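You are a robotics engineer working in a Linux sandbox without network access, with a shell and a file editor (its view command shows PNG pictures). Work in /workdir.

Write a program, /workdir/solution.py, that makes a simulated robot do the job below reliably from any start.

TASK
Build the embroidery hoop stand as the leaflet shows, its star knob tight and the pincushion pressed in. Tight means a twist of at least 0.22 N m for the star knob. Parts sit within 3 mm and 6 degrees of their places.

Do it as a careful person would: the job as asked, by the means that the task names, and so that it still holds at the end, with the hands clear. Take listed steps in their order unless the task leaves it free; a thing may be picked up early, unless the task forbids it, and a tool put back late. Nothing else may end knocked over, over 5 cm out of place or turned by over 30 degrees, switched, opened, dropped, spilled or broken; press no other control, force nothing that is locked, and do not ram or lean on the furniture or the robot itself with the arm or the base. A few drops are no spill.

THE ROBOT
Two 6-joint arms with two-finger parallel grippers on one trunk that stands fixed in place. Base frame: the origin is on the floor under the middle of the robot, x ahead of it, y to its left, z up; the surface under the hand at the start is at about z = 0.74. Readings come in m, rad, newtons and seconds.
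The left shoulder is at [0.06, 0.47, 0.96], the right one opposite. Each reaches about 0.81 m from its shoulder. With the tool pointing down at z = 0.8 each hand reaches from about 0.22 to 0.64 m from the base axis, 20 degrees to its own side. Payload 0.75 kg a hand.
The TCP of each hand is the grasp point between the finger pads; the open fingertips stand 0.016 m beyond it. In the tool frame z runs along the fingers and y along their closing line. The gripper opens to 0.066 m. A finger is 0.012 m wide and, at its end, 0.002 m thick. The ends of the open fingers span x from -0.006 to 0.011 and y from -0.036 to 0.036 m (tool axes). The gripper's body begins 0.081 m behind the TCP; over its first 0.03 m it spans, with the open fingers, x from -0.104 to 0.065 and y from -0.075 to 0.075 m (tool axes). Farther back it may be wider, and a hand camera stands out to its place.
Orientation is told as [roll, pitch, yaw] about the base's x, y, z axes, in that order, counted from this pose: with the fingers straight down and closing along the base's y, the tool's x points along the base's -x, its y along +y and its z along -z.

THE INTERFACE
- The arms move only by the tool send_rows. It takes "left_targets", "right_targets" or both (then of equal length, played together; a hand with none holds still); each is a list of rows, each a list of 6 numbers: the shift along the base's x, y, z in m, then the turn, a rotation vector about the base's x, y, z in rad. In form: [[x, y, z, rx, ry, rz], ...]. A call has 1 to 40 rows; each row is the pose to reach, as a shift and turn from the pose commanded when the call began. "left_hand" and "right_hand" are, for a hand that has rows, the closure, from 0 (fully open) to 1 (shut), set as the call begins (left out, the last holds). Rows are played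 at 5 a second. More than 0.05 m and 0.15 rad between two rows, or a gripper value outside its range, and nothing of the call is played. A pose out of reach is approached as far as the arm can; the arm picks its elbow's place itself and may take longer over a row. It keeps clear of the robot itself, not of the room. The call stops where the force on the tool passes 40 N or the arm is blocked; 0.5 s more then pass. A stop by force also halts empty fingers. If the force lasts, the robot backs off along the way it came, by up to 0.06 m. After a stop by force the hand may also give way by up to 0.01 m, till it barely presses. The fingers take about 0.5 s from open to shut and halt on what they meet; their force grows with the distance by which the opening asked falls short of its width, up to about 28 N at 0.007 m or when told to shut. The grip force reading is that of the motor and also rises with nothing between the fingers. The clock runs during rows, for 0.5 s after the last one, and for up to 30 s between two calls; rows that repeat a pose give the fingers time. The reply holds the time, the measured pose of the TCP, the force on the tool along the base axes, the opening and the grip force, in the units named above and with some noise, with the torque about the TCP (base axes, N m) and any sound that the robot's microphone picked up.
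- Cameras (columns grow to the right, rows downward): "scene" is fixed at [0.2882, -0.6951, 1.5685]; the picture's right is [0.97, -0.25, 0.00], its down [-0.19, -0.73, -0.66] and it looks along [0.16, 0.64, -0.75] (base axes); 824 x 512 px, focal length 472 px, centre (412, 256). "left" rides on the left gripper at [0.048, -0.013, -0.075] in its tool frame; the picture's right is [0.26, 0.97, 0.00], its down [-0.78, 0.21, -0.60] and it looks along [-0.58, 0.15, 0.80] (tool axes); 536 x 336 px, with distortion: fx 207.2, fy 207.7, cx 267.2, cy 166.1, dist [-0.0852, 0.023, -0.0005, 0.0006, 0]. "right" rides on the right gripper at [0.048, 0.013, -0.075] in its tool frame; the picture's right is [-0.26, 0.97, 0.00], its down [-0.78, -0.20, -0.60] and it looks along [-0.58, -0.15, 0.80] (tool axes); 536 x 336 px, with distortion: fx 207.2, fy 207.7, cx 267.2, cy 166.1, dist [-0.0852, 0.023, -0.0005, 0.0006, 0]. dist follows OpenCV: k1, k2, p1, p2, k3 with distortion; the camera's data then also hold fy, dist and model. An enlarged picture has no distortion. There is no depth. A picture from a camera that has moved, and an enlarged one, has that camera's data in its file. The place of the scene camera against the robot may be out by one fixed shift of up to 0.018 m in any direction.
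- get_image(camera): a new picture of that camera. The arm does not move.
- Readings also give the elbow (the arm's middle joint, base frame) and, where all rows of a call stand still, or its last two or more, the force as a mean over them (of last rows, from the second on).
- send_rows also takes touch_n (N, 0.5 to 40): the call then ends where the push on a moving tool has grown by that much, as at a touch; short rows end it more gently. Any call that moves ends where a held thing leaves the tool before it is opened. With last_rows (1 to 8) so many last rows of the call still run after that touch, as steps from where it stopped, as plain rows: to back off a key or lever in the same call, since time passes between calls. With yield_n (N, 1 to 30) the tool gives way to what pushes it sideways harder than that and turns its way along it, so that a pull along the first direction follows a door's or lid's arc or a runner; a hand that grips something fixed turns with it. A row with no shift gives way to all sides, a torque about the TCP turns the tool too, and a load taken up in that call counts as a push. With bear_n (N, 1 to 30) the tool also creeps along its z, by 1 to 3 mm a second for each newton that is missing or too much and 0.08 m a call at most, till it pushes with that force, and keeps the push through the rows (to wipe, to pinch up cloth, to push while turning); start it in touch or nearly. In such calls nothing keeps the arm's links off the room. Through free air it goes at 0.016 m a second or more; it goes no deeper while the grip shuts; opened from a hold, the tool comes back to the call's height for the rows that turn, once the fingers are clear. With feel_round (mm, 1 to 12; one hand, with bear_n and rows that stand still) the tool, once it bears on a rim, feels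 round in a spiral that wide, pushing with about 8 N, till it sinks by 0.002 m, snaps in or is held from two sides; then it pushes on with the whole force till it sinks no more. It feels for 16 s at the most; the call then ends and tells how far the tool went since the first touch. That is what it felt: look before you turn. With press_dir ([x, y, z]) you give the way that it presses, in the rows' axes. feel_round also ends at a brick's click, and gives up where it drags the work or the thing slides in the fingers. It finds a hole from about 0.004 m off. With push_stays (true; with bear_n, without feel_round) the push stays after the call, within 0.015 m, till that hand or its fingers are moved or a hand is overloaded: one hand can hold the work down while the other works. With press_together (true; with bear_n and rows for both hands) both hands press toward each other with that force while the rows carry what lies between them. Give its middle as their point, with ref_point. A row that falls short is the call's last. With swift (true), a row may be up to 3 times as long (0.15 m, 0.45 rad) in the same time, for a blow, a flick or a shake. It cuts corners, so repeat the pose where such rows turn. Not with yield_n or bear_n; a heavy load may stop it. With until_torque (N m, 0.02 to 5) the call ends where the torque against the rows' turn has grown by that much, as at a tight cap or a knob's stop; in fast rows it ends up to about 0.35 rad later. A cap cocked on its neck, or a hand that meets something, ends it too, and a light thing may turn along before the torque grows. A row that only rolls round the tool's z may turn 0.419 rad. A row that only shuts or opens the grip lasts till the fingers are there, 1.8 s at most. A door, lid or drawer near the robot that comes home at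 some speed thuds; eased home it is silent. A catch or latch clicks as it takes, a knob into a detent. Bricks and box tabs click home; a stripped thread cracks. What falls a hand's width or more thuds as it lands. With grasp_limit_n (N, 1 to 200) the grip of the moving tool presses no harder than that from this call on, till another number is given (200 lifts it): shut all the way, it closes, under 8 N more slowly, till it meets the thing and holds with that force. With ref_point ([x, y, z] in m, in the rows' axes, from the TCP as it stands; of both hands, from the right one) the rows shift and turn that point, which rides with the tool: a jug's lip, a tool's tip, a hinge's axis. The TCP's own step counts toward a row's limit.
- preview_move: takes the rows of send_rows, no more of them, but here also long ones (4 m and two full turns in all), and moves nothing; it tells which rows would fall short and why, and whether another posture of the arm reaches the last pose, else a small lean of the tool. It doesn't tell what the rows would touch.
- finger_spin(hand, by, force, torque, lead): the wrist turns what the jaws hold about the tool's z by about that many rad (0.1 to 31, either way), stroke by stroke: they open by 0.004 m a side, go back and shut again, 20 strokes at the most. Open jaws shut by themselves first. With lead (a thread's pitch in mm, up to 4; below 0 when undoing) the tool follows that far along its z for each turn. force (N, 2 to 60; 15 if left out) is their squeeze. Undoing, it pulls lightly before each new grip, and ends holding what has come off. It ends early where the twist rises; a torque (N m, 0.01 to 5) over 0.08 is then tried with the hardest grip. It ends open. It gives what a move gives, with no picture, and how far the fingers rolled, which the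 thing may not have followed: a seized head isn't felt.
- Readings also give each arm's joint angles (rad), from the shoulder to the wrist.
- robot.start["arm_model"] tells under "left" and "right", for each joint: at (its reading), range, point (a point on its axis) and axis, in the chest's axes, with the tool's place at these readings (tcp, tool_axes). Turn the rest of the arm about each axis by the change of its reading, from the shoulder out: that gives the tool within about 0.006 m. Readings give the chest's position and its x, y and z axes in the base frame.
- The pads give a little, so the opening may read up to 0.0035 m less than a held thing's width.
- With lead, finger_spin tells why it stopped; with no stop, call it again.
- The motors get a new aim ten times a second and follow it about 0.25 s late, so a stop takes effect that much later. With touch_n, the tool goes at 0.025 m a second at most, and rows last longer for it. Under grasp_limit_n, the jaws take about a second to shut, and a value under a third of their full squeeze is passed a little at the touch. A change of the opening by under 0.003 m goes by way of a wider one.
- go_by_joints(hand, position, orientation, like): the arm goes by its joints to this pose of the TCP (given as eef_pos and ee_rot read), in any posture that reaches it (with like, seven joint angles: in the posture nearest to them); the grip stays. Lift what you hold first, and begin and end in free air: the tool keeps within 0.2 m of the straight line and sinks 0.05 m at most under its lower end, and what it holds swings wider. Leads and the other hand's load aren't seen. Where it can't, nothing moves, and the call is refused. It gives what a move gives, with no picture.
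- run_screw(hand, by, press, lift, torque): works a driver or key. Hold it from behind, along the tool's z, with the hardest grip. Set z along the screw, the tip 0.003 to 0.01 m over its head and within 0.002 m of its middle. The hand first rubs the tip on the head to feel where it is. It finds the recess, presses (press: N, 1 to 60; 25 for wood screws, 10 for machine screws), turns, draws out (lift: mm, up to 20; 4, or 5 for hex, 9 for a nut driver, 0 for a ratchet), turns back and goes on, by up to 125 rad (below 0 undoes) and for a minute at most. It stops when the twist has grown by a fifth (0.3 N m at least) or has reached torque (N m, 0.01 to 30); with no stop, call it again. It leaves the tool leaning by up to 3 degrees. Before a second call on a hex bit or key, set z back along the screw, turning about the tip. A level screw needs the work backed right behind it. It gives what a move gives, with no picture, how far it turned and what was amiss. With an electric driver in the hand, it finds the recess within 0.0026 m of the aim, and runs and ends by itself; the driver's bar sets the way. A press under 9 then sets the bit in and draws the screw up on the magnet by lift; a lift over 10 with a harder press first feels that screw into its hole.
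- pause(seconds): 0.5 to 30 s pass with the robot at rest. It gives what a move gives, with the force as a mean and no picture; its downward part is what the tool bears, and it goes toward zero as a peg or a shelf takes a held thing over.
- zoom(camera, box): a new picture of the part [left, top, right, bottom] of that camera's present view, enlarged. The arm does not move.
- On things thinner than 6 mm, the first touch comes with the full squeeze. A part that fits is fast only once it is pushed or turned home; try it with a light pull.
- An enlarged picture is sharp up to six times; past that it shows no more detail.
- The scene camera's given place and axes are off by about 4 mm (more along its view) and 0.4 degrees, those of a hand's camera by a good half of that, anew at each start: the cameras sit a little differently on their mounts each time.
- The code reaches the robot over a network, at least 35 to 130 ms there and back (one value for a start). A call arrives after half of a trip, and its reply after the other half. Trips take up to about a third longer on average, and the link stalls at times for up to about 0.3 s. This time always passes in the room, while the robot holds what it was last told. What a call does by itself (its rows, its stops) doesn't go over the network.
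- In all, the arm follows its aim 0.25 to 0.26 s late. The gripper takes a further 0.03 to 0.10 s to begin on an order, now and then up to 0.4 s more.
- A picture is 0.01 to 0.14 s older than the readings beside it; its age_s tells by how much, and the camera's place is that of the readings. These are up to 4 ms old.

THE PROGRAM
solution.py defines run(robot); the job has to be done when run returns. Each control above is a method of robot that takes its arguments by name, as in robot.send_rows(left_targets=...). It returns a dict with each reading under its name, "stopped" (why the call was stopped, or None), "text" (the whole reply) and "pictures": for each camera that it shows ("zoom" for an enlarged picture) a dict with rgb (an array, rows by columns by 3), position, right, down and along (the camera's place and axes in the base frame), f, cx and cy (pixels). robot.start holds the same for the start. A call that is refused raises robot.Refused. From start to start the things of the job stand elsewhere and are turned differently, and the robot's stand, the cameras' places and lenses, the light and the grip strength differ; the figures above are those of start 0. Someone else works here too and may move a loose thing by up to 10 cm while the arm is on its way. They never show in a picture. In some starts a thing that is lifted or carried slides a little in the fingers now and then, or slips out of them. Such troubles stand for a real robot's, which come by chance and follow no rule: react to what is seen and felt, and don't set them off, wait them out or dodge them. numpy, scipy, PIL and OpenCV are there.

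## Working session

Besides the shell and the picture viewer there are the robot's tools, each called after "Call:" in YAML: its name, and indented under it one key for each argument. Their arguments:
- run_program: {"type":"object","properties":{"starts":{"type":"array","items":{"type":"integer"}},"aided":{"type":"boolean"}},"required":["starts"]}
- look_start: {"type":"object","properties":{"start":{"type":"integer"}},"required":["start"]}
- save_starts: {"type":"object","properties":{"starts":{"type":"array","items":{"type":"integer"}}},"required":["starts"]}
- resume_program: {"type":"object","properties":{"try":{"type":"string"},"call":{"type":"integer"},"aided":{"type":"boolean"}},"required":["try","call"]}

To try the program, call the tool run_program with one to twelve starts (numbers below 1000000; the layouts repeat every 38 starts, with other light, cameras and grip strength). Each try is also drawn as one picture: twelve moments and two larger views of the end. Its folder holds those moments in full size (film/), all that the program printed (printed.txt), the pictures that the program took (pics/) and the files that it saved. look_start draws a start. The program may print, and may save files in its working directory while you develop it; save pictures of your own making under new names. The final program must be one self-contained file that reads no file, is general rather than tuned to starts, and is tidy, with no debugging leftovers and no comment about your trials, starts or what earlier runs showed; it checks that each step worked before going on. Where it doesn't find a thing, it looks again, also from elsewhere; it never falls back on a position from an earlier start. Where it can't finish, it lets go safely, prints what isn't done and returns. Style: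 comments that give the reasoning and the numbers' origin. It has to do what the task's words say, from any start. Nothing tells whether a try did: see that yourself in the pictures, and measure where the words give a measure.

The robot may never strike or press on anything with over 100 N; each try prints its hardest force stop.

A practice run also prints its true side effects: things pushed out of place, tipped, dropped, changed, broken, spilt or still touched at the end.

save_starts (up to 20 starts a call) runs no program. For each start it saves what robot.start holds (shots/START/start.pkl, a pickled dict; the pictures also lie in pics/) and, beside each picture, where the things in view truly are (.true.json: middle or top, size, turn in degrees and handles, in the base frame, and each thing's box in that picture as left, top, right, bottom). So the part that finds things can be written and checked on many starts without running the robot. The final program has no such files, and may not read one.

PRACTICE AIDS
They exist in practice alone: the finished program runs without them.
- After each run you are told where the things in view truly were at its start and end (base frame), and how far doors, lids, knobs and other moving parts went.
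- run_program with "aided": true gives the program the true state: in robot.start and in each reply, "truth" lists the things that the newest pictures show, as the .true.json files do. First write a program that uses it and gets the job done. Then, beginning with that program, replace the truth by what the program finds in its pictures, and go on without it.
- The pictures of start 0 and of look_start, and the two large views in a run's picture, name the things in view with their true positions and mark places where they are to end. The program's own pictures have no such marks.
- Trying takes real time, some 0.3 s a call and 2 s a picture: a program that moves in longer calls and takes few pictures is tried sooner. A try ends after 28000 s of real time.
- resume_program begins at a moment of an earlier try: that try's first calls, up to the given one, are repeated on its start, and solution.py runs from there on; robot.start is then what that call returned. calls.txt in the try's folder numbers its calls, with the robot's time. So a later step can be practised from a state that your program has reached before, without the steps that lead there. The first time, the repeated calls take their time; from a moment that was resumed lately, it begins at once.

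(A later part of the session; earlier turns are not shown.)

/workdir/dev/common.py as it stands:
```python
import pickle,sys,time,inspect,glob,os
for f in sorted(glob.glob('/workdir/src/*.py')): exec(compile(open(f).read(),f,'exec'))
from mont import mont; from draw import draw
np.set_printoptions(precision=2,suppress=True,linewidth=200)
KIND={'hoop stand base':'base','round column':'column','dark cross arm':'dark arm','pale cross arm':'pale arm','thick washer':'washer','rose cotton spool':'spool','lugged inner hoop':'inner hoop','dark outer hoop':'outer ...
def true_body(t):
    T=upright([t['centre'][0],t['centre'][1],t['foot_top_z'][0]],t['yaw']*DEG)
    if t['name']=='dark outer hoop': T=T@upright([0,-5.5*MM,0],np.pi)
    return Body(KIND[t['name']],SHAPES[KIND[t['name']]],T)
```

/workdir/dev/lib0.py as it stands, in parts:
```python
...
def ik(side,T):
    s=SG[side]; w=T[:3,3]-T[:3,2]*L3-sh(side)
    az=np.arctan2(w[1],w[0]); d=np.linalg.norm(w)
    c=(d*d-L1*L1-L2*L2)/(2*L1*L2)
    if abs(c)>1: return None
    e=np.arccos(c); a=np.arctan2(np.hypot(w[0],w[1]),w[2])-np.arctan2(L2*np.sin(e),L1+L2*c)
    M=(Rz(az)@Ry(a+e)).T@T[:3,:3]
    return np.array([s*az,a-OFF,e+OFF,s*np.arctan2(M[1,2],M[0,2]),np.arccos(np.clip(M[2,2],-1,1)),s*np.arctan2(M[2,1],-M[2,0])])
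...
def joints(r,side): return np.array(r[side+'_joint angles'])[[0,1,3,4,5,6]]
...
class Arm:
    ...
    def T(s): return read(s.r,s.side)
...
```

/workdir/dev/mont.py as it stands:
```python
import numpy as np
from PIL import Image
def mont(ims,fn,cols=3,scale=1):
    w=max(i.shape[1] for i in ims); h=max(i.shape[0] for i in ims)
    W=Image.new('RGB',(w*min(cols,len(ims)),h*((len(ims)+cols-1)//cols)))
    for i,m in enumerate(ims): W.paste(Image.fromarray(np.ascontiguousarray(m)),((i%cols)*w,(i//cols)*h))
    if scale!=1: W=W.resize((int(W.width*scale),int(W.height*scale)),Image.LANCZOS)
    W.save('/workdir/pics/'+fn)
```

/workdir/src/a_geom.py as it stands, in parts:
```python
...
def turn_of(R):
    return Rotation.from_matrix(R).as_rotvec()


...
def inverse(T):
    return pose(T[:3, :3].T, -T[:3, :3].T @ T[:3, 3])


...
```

View /workdir/pics/a.png

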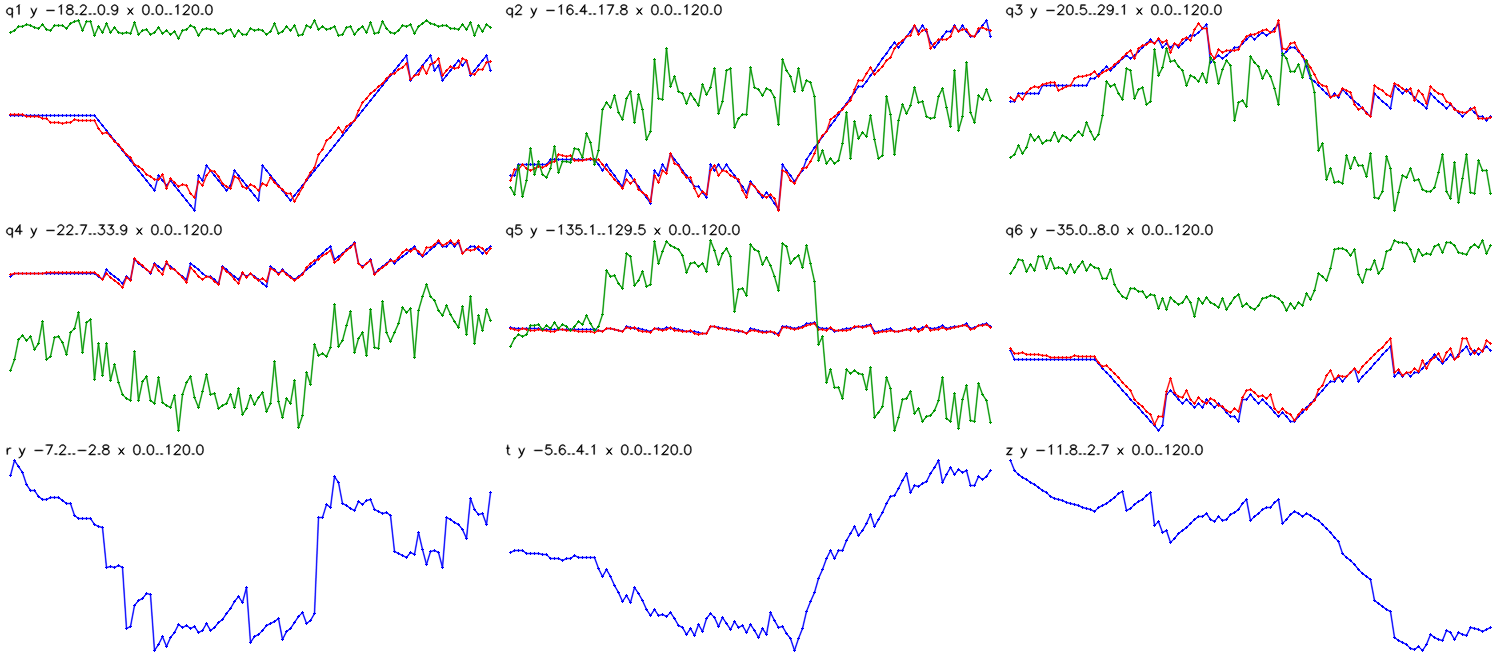

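```bash
cd /workdir/dev; cat > t.py <<'EOF'
from common import *
import lib0
np.set_printoptions(precision=1)
res=pickle.load(open('cal2.pkl','rb'))
for s,rows in res.items():
  for side in ('right','left'):
    X=[x for x in rows if x['side']==side and x['kind']=='rand']
    mount=X[0]['mount']
    for nm,f in (('read',lambda x:x['Tr']),('true',lambda x:x['C']@inverse(mount))):
        d=np.array([np.r_[(f(x)-x['cmd'])[:3,3],turn_of(x['cmd'][:3,:3].T@f(x)[:3,:3]),turn_of(f(x)[:3,:3]@x['cmd'][:3,:3].T)] for x in X])*1e3
        print(s,side,nm,np.median(d,0),1.48*np.median(abs(d-np.median(d,0)),0))
    if s==16 and side=='right':
      prev=None
      for x in X[:14]:
        c=lib0.ik(side,x['cmd'])
        if prev is not None: print(c,(lib0.joints(x['r'],side)-c)*1e3,np.sign(c-prev))
        prev=c
EOF
python3 t.py
```

```text
2 right read [ -2.6  -2.   -1.7 -15.6   4.5  -0.4  -0.8  13.7   1.3] [ 1.7  2.9  1.7 22.1  4.3  7.3 12.9 17.8  6.3]
2 right true [ -6.8  -4.6   0.9 -30.9   1.7 -17.7  13.4  19.5  18.9] [ 2.4  3.3  2.3 15.   7.9  8.6 10.7 16.2  5.9]
2 left read [-0.9  2.4  0.3 25.3 -4.3 -5.8  3.   5.7  2.7] [ 4.3  3.8  5.4 38.4 18.  16.6 16.1 42.4 13.3]
2 left true [ -0.2   0.    4.8  41.7  -6.1 -40.5 -19.2  20.5  32.6] [ 5.   5.9  6.2 36.8 38.8 17.6 22.8 44.6 15.1]
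16 right read [ -2.9  -3.8  -1.9 -19.4  10.    0.3   1.5  18.6  -0.4] [ 1.3  3.5  1.2 24.2  6.5  5.6 10.7 21.1  4.6]
16 right true [ -2.6   2.2  -2.1   9.9 -14.9 -66.3 -22.7 -33.7  63.1] [ 1.9  2.3  2.6  8.2 29.5 10.2 11.  17.9 14.2]
[ 0.7  0.4  1.4 -0.3  1.   0.9] [ -7.8 -13.9  23.9  15.4  -5.1 -18.5] [ 1.  1. -1. -1. -1.  1.]
[ 0.5  0.2  1.9  0.   1.2 -0.2] [-10.8  -0.4  -0.9  20.8  16.  -19.1] [-1. -1.  1.  1.  1. -1.]
[ 1.   0.3  1.5 -0.1  1.1  1.6] [ -0.  -19.   30.3  -8.2  -3.8   2.7] [ 1.  1. -1. -1. -1.  1.]
[0.4 0.6 1.2 0.  1.5 1.5] [  7.3  -7.7  11.9 -11.4   2.1  10.9] [-1.  1. -1.  1.  1. -1.]
[0.9 0.6 1.1 0.1 1.2 0.7] [ -6.7 -12.7  28.6  11.8  -8.9  -3. ] [ 1.  1. -1.  1. -1. -1.]
[ 0.9 -0.   2.1 -0.2  0.8  1.7] [  4.   -9.2   2.4 -13.    9.9  11. ] [ 1. -1.  1. -1. -1.  1.]
[0.8 0.5 1.2 0.  1.2 0.6] [  0.  -14.7  28.6   9.3 -10.8   1.1] [-1.  1. -1.  1.  1. -1.]
[ 0.5 -0.   2.  -0.   1.2  0.5] [ -5.4  -3.2  -8.3  18.3  12.8 -14. ] [-1. -1.  1. -1. -1. -1.]
[ 0.9  0.4  1.5  0.3  0.9 -0.7] [-10.9   2.    1.9  23.6  35.1 -12.2] [ 1.  1. -1.  1. -1. -1.]
[ 1.   0.5  1.3  0.2  0.9 -1. ] [-12.    7.5 -11.   23.1  47.8  -9.6] [ 1.  1. -1. -1.  1. -1.]
[ 0.7  0.1  1.7 -0.   1.3 -0.6] [ -7.8  21.2 -23.8  22.6  26.4 -25.1] [-1. -1.  1. -1.  1.  1.]
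[ 0.7  0.5  1.3 -0.2  1.1  1.8] [ -2.2 -15.4  33.6  -8.9 -10.9   0.6] [ 1.  1. -1. -1. -1.  1.]
[ 0.4  0.1  1.9 -0.2  0.8 -0.3] [ -9.3  10.2 -13.6  42.8  27.2 -45.8] [-1. -1.  1.  1. -1. -1.]
16 left read [-2.1  4.2 -0.3 25.4 -1.8 -6.5  2.7  8.1  4.9] [ 2.6  5.1  6.2 38.2 18.2 15.1 20.1 35.7 16.8]
16 left true [ -4.1   5.5   1.6  53.8 -20.4  -2.7 -31.6  23.2  -6.8] [ 4.5 10.5  5.2 35.3 52.3 22.7 25.3 41.5 19.5]
```

```bash
cd /workdir && ls -la . src dev runs && wc -l src/*.py dev/*.py
```

```text
.:
total 44
drwxr-xr-x  8 agent agent 4096 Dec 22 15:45 .
drwxr-xr-x 22 root  root  4096 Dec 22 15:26 ..
drwxr-xr-x  2 agent agent 4096 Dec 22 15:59 dev
drwxr-xr-x  2 agent agent 4096 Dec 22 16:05 pics
drwxr-xr-x 12 agent agent 4096 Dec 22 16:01 runs
drwxr-xr-x 22 agent agent 4096 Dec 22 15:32 shots
-rw-r--r--  1 agent agent 4726 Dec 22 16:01 solution.py
drwxr-xr-x  2 agent agent 4096 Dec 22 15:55 src
drwxr-xr-x  3 agent agent 4096 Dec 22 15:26 start0

dev:
total 808
drwxr-xr-x 2 agent agent   4096 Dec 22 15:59 .
drwxr-xr-x 8 agent agent   4096 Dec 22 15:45 ..
-rw-r--r-- 1 agent agent   3352 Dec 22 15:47 cal1.py
-rw-r--r-- 1 agent agent 754492 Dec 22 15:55 cal2.pkl
-rw-r--r-- 1 agent agent   1416 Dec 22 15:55 cal2.py
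-rw-r--r-- 1 agent agent   2076 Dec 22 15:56 cal3.py
-rw-r--r-- 1 agent agent    592 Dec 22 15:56 cal4.py
-rw-r--r-- 1 agent agent    802 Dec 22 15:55 common.py
-rw-r--r-- 1 agent agent    764 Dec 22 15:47 draw.py
-rw-r--r-- 1 agent agent   1630 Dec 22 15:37 e1.py
-rw-r--r-- 1 agent agent   1129 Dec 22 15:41 e2.py
-rw-r--r-- 1 agent agent   1581 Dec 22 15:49 e3.py
-rw-r--r-- 1 agent agent   1139 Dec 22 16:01 e4.py
-rw-r--r-- 1 agent agent   3587 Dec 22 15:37 lib0.py
-rw-r--r-- 1 agent agent   2835 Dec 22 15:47 models.py
-rw-r--r-- 1 agent agent    437 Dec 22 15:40 mont.py
-rw-r--r-- 1 agent agent    677 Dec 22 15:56 plot.py
-rw-r--r-- 1 agent agent    768 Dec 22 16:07 t.py

runs:
total 48
drwxr-xr-x 12 agent agent 4096 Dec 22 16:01 .
drwxr-xr-x  8 agent agent 4096 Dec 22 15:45 ..
drwxr-xr-x  4 agent agent 4096 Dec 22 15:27 001_start0
drwxr-xr-x  4 agent agent 4096 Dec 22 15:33 003_start0
drwxr-xr-x  4 agent agent 4096 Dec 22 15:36 004_start0
drwxr-xr-x  4 agent agent 4096 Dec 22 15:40 005_start18
drwxr-xr-x  4 agent agent 4096 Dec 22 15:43 006_start13
drwxr-xr-x  4 agent agent 4096 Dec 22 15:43 006_start18
drwxr-xr-x  4 agent agent 4096 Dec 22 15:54 007_start16
drwxr-xr-x  4 agent agent 4096 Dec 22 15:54 007_start2
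drwxr-xr-x  4 agent agent 4096 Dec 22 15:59 008_start16
drwxr-xr-x  4 agent agent 4096 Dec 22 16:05 009_start16

src:
total 36
drwxr-xr-x 2 agent agent  4096 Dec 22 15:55 .
drwxr-xr-x 8 agent agent  4096 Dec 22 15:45 ..
-rw-r--r-- 1 agent agent  1852 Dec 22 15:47 a_geom.py
-rw-r--r-- 1 agent agent  8148 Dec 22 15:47 b_shape.py
-rw-r--r-- 1 agent agent  3748 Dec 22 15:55 c_parts.py
-rw-r--r-- 1 agent agent 11837 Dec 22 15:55 d_vision.py
   87 src/a_geom.py
  175 src/b_shape.py
   88 src/c_parts.py
  235 src/d_vision.py
   51 dev/cal1.py
   23 dev/cal2.py
   29 dev/cal3.py
    9 dev/cal4.py
    9 dev/common.py
   13 dev/draw.py
   27 dev/e1.py
   19 dev/e2.py
   29 dev/e3.py
   19 dev/e4.py
   70 dev/lib0.py
   31 dev/models.py
    8 dev/mont.py
    9 dev/plot.py
   17 dev/t.py
  948 total
```

```bash
cd /workdir && cat src/a_geom.py src/b_shape.py src/c_parts.py
```

```text
import itertools

import cv2
import numpy as np
from scipy.spatial import ConvexHull
from scipy.spatial.transform import Rotation

MM = 1e-3
DEG = np.pi / 180
TABLE_Z = 0.74  # given with the robot
EX, EY, EZ = np.eye(3)


# ---------------------------------------------------------------- poses

def turn(vector):
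    return cv2.Rodrigues(np.asarray(vector, float))[0]


def turn_of(R):
    return Rotation.from_matrix(R).as_rotvec()


def pose(R=np.eye(3), at=(0, 0, 0)):
    T = np.eye(4)
    T[:3, :3], T[:3, 3] = R, at
    return T


def upright(at, yaw=0.0):
    return pose(turn(EZ * yaw), at)


def inverse(T):
    return pose(T[:3, :3].T, -T[:3, :3].T @ T[:3, 3])


def carry(T, points):
    return np.asarray(points) @ T[:3, :3].T + T[:3, 3]


def shifted(T, by):
    return pose(T[:3, :3], T[:3, 3] + by)


def nudged(T, twist):
    """T shifted by twist[:3] and turned about its own origin by twist[3:]."""
    return pose(turn(twist[3:]) @ T[:3, :3], T[:3, 3] + twist[:3])


def twist_between(A, B):
    """The twist with nudged(A, twist) == B."""
    return np.r_[B[:3, 3] - A[:3, 3], turn_of(B[:3, :3] @ A[:3, :3].T)]


def length(v):
    return np.linalg.norm(v, axis=-1)


def unit(v):
    return v / np.maximum(length(v), 1e-12)[..., None]


def swing(a, b):
    """The smallest rotation that takes the direction a to the direction b."""
    axis = np.cross(a, b)
    if length(axis) < 1e-9:
        axis = np.cross(a, np.eye(3)[np.argmin(np.abs(a))]) * 1e-9
    return turn(unit(axis) * np.arctan2(length(axis), a @ b))


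def tilt_of(T):
    return np.arccos(np.clip(T[2, 2], -1, 1))


def yaw_of(T):
    return np.arctan2(T[1, 0], T[0, 0])


def heading(angle):
    return np.stack([np.cos(angle), np.sin(angle), 0 * angle], -1)


def grid(*axes):
    return np.stack(np.meshgrid(*axes, indexing="ij"), -1).reshape(-1, len(axes))


# ---------------------------------------------------------------- shapes

class Shape:
    """A solid made of convex pieces (given in mm), with points along its edges.

    The distance function tells what hides what and what would touch what; the
    edge points are what is looked for in the pictures.
    """

    def __init__(self, spacing):
        self.spacing = spacing * MM
        self.solids, self.holes, self.paints = [], [], []
        self._sharp, self._round, self._skin = [], [np.zeros((0, 12))], []

    def _between(self, a, b):
        n = max(1, int(length(b - a) / self.spacing + 0.47))
        return a + (b - a) * ((np.arange(n) + 0.5) / n)[:, None]

    def _add(self, distance, paint):
        if paint is None:
            self.holes.append(distance)
        else:
            self.solids.append(distance)
            self.paints.append(paint)
        return self

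    def hull(self, corners, paint):
        """The convex hull of the corners; without a paint it is cut away."""
        corners = np.asarray(corners, float) * MM
        hull = ConvexHull(corners)
        planes = hull.equations
        for i, (face, neighbours) in enumerate(zip(hull.simplices, hull.neighbors)):
            for k, j in enumerate(neighbours):
                if i < j and planes[i, :3] @ planes[j, :3] < 0.99:
                    a, b = corners[np.delete(face, k)]
                    self._sharp += [np.r_[p, unit(b - a)] for p in self._between(a, b)]
        planes = np.unique(planes.round(9), axis=0)
        return self._add(lambda P: (planes[:, :3] @ P.T + planes[:, 3:]).max(0), paint)

    def box(self, x, y, z, paint):
        return self.hull(list(itertools.product(x, y, z)), paint)

    def lathe(self, profile, paint, at=(0, 0), lobes=0.0, smooth=False):
        """A convex, anticlockwise (radius, height) profile turned about a vertical axis.

        lobes is the depth of a five-fold wave in the radius; a smooth profile
        has no corners to be seen.
        """
        profile, lobes = np.asarray(profile, float) * MM, lobes * MM
        centre = np.r_[at, 0] * MM
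        ends = np.roll(profile, -1, 0)
        normals = unit(ends - profile)[:, ::-1] * [1, -1]
        real = (profile[:, 0] > 0) | (ends[:, 0] > 0)

        def ring(r, z, angle):
            wave = lobes * np.cos(5 * angle)
            along = (r + wave)[:, None] * heading(angle + np.pi / 2) \
                - (5 * lobes * np.sin(5 * angle))[:, None] * heading(angle)
            return centre + (r + wave)[:, None] * heading(angle) + z * EZ, unit(along)

        for r, z in profile[profile[:, 0] > 0] if not smooth else []:
            n = max(14, int(2 * np.pi * r / self.spacing))
            self._sharp += list(np.hstack(ring(r, z, np.arange(n) * 2 * np.pi / n)))
        # A curved face shows an edge only where it turns away from the eye. Keep
        # the seams between 5 degree facets, with the normals to either side.
        seams = np.arange(72) * 5 * DEG
        for a, b in zip(profile[real], ends[real]):
            dr, dz = unit(b - a)
            for r, z in self._between(a, b) if abs(dz) > 1e-6 else []:
                sides = [unit(np.cross(ring(r, z, angle)[1], dr * heading(angle) + dz * EZ))
                         for angle in (seams - 2.5 * DEG, seams + 2.5 * DEG)]
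                self._round.append(np.hstack([ring(r, z, seams)[0], dr * heading(seams) + dz * EZ, *sides]))
        normals, offsets = normals[real], (normals * profile).sum(1)[real, None]

        def distance(P):
            x, y = P[:, 0] - centre[0], P[:, 1] - centre[1]
            r = np.sqrt(x * x + y * y) - (lobes * np.cos(5 * np.arctan2(y, x)) if lobes else 0)
            return (normals[:, :1] * r + normals[:, 1:] * P[:, 2] - offsets).max(0)

        return self._add(distance, paint)

    def rod(self, r, z0, z1, paint, at=(0, 0), bore=0.0, bevel=(0, 0)):
        """A cylinder or tube, with bevels at its lower and upper outer edge."""
        low = [(r - bevel[0], z0), (r, z0 + bevel[0])] if bevel[0] else [(r, z0)]
        high = [(r, z1 - bevel[1]), (r - bevel[1], z1)] if bevel[1] else [(r, z1)]
        return self.lathe([(bore, z0)] + low + high + [(bore, z1)], paint, at)

    def distance(self, P):
        """Signed distance of points from the surface (a lower bound near corners)."""
        d = np.min([solid(P) for solid in self.solids], 0)
        for hole in self.holes:
            d = np.maximum(d, -hole(P))
        return d

    def done(self):
        """Drop the edges that are buried or cut away, by probing all round each."""
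        sharp = np.array(self._sharp)
        P, along = sharp[:, :3], sharp[:, 3:]
        u = unit(np.cross(along, [0.31, 0.52, 0.79]))
        angle = (np.arange(24) + 0.5) * 15 * DEG
        probes = np.cos(angle)[:, None, None] * u + np.sin(angle)[:, None, None] * np.cross(along, u)
        free = self.distance((P + 0.15 * MM * probes).reshape(-1, 3)).reshape(24, -1) > 0
        count = free.sum(0)
        keep = (count > 2) & (count < 22) & (np.abs(count - 12) > 1)
        self.sharp = np.hstack([P, along, unit((probes * free[..., None]).sum(0))])[keep]
        seams = np.vstack(self._round)
        out = unit(seams[:, 6:9] + seams[:, 9:])
        keep = (self.distance(seams[:, :3] + 0.1 * MM * out) > 0) \
            & (self.distance(seams[:, :3] - 0.1 * MM * out) < 0)
        self.seams = np.hstack([seams[:, :6], out, seams[:, 6:]])[keep]
        points = np.vstack([self.sharp[:, :3], self.seams[:, :3]])
        self.low, self.high = points.min(0), points.max(0)
        self.centre = (self.low + self.high) / 2
        self.radius = length(points - self.centre).max()
        self.points = points[np.unique((points / (4 * MM)).round(), axis=0, return_index=True)[1]]
        return self

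    def edges(self, eye):
        """Rows of (point, tangent, outward, is outline) for the edges that face the eye."""
        to_eye = unit(eye - self.sharp[:, :3]) * 0.2 * MM
        facing = self.distance(self.sharp[:, :3] + to_eye) > 0
        outline = self.distance(self.sharp[:, :3] - to_eye) > 0
        to_eye = eye - self.seams[:, :3]
        limb = (to_eye * self.seams[:, 9:12]).sum(1) * (to_eye * self.seams[:, 12:]).sum(1) < 0
        return np.vstack([np.c_[self.sharp, outline][facing], np.c_[self.seams[limb, :9], np.ones(limb.sum())]])

    def hides(self, P, eye, margin=0.0):
        """Which of the points are hidden from the eye by this shape grown by margin."""
        way, far = unit(eye - P), length(eye - P)
        slope = np.where(np.abs(way) < 1e-9, 1e-9, way)
        a, b = (self.low - margin - P) / slope, (self.high + margin - P) / slope
        t = np.maximum(np.minimum(a, b).max(1), 0.3 * MM)
        end = np.minimum(np.maximum(a, b).min(1), far - 20 * MM)
        hidden = np.zeros(len(P), bool)
        live = np.flatnonzero(t < end)
        for step in range(40):
            if not len(live):
                break
            d = self.distance(P[live] + t[live, None] * way[live]) - margin
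            hidden[live[d < 0]] = True
            t[live] += np.maximum(d, (0.5 + 0.15 * step) * MM)
            live = live[(d >= 0) & (t[live] < end[live])]
        return hidden


class Body:
    """Something with a pose in its parent's frame, or in the room's if it has none."""

    def __init__(self, name, shape=None, local=np.eye(4), parent=None, margin=0.0):
        self.name, self.shape, self.local, self.parent = name, shape, local, parent
        self.margin = margin  # how much larger than its shape it may look

    @property
    def T(self):
        return self.local if self.parent is None else self.parent.T @ self.local

    @property
    def centre(self):
        return carry(self.T, self.shape.centre)

    @property
    def points(self):
        return carry(self.T, self.shape.points)

    def chain(self):
        return [self] + (self.parent.chain() if self.parent else [])

    def attach(self, parent):
        T = self.T
        self.parent, self.local = parent, T if parent is None else inverse(parent.T) @ T

    def distance(self, P):
        return self.shape.distance(carry(inverse(self.T), P))


# ---------------------------------------------------------------- the kit and the gripper
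# All sizes are in mm, measured from enlarged pictures. A part's origin is the
# middle of its underside, with z up as it sits in the finished stand.

POST, PIN, SOCKET = (-35, 0), (83, 42), (82, -38)  # places on the base
LEG_CIRCLE = 60  # radius on which the four legs stand


def base_shape():
    return (Shape(3).box((-115, 115), (-75, 75), (0, 21.5), "wood")
            .box((-44, -26), (-6, 6), (21.5, 69), "steel")
            .box((-43.3, -26.7), (-5.3, 5.3), (69, 70.5), "steel")
            .rod(3.85, 70.5, 89.5, "steel", at=POST, bevel=(0, 1))
            .rod(2.35, 21.5, 51.5, "brass", at=PIN, bevel=(0, 1))
            .rod(6.5, 10, 21.5, None, at=SOCKET).done())


def cross_arm_shape(paint, notch, web, slot):
    shape = Shape(2.5).box((-76, 76), (-16, 16), (0, 14), paint).box((-16.45, 16.45), (-16, 16), notch, None)
    shape.box((-slot[0], slot[0]), (-slot[1], slot[1]), web, None)
    for x in (-LEG_CIRCLE, LEG_CIRCLE):
        shape.rod(4.3, 0, 14, None, at=(x, 0))
    return shape.done()


def inner_hoop_shape():
    shape = Shape(3).rod(76, 3, 17, "wood", bore=69, bevel=(0, 1.5)).rod(80.5, 0, 3, "wood", bore=69)
    for k in (1, -1):
        shape.box((50 * k, 72 * k), (-10, 10), (0, 12), "wood").rod(4.7, 0, 12, None, at=(k * LEG_CIRCLE, 0))
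        shape.box((-10, 10), (50 * k, 72 * k), (0, 12), "wood").rod(4.7, 0, 12, None, at=(0, k * LEG_CIRCLE))
    return shape.done()


def outer_hoop_shape():
    shape = Shape(3).rod(83, 0, 14, "dark", bore=76.7)
    for k in (1, -1):
        shape.box((5 * k, 11 * k), (-94, -81), (2, 12), "brass")
    return shape.done()


def knob_shape():
    return (Shape(1.5).lathe([(0, 8), (17.7, 8), (17.7, 22), (0, 22)], "black", lobes=1.3)
            .rod(19, 6, 8, "black", bevel=(1, 0)).rod(9, 0, 6, "black").done())


def cushion_shape():
    dome = [(0, 23), (18.5, 23), (19.8, 25), (20.2, 27), (19.7, 30), (18.2, 33), (16.3, 36), (14, 38.7),
            (11.5, 40.7), (8, 42.2), (4, 42.9), (0, 43)]
    return (Shape(2).rod(6.3, 0, 10, "wood", bevel=(1, 0)).rod(20, 10, 23, "wood", bevel=(0.4, 0.4))
            .lathe(dome, "red", smooth=True).done())


def spool_shape():
    return (Shape(1.5).rod(12.7, 0, 3, "wood", bore=3.3, bevel=(0.4, 0.4)).rod(10, 3, 37, "rose", bore=3.3)
            .rod(12, 4, 36, "rose", bore=3.3).rod(12.7, 37, 40, "wood", bore=3.3, bevel=(0.4, 0.4)).done())


def leg_shape():
    return (Shape(1.5).rod(4, 0, 11, "wood", bevel=(1, 0)).rod(7, 11, 82, "wood")
            .rod(4, 82, 92, "wood", bevel=(0, 1)).done())


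SHAPES = {
    "base": base_shape(),
    "board": Shape(5).box((-120, 120), (-150, 150), (0, 16), "green").done(),
    "spool": spool_shape(),
    "pincushion": cushion_shape(),
    "column": Shape(2).rod(20.3, 0, 36, "dark", bore=11, bevel=(0.6, 0.6)).done(),
    "dark arm": cross_arm_shape("dark", notch=(7, 14), web=(0, 7), slot=(9.45, 6.45)),
    "pale arm": cross_arm_shape("wood", notch=(0, 7), web=(7, 14), slot=(6.45, 9.45)),
    "washer": Shape(1.5).rod(13.6, 0, 6, "brass", bore=4.25, bevel=(0.6, 0.6)).done(),
    "knob": knob_shape(),
    "leg": leg_shape(),
    "inner hoop": inner_hoop_shape(),
    "outer hoop": outer_hoop_shape(),
}


def finger_shape(side):
    """One finger in the tool's axes, with its pad at y = 0."""
    sections = [(16, -4.5, 4.5, 0, 1.5), (-42, -20, 28, 2.5, 21), (-52, -21, 28, 3, 22), (-58, -16, 20, 3, 22)]
    corners = [(x, side * y, z) for z, x0, x1, y0, y1 in sections for x in (x0, x1) for y in (y0, y1)]
    return Shape(2).hull(corners, "black").box((-16, 20), (3 * side, 22 * side), (-81, -58), "black").done()


FINGERS = {side: finger_shape(side) for side in (1, -1)}
```

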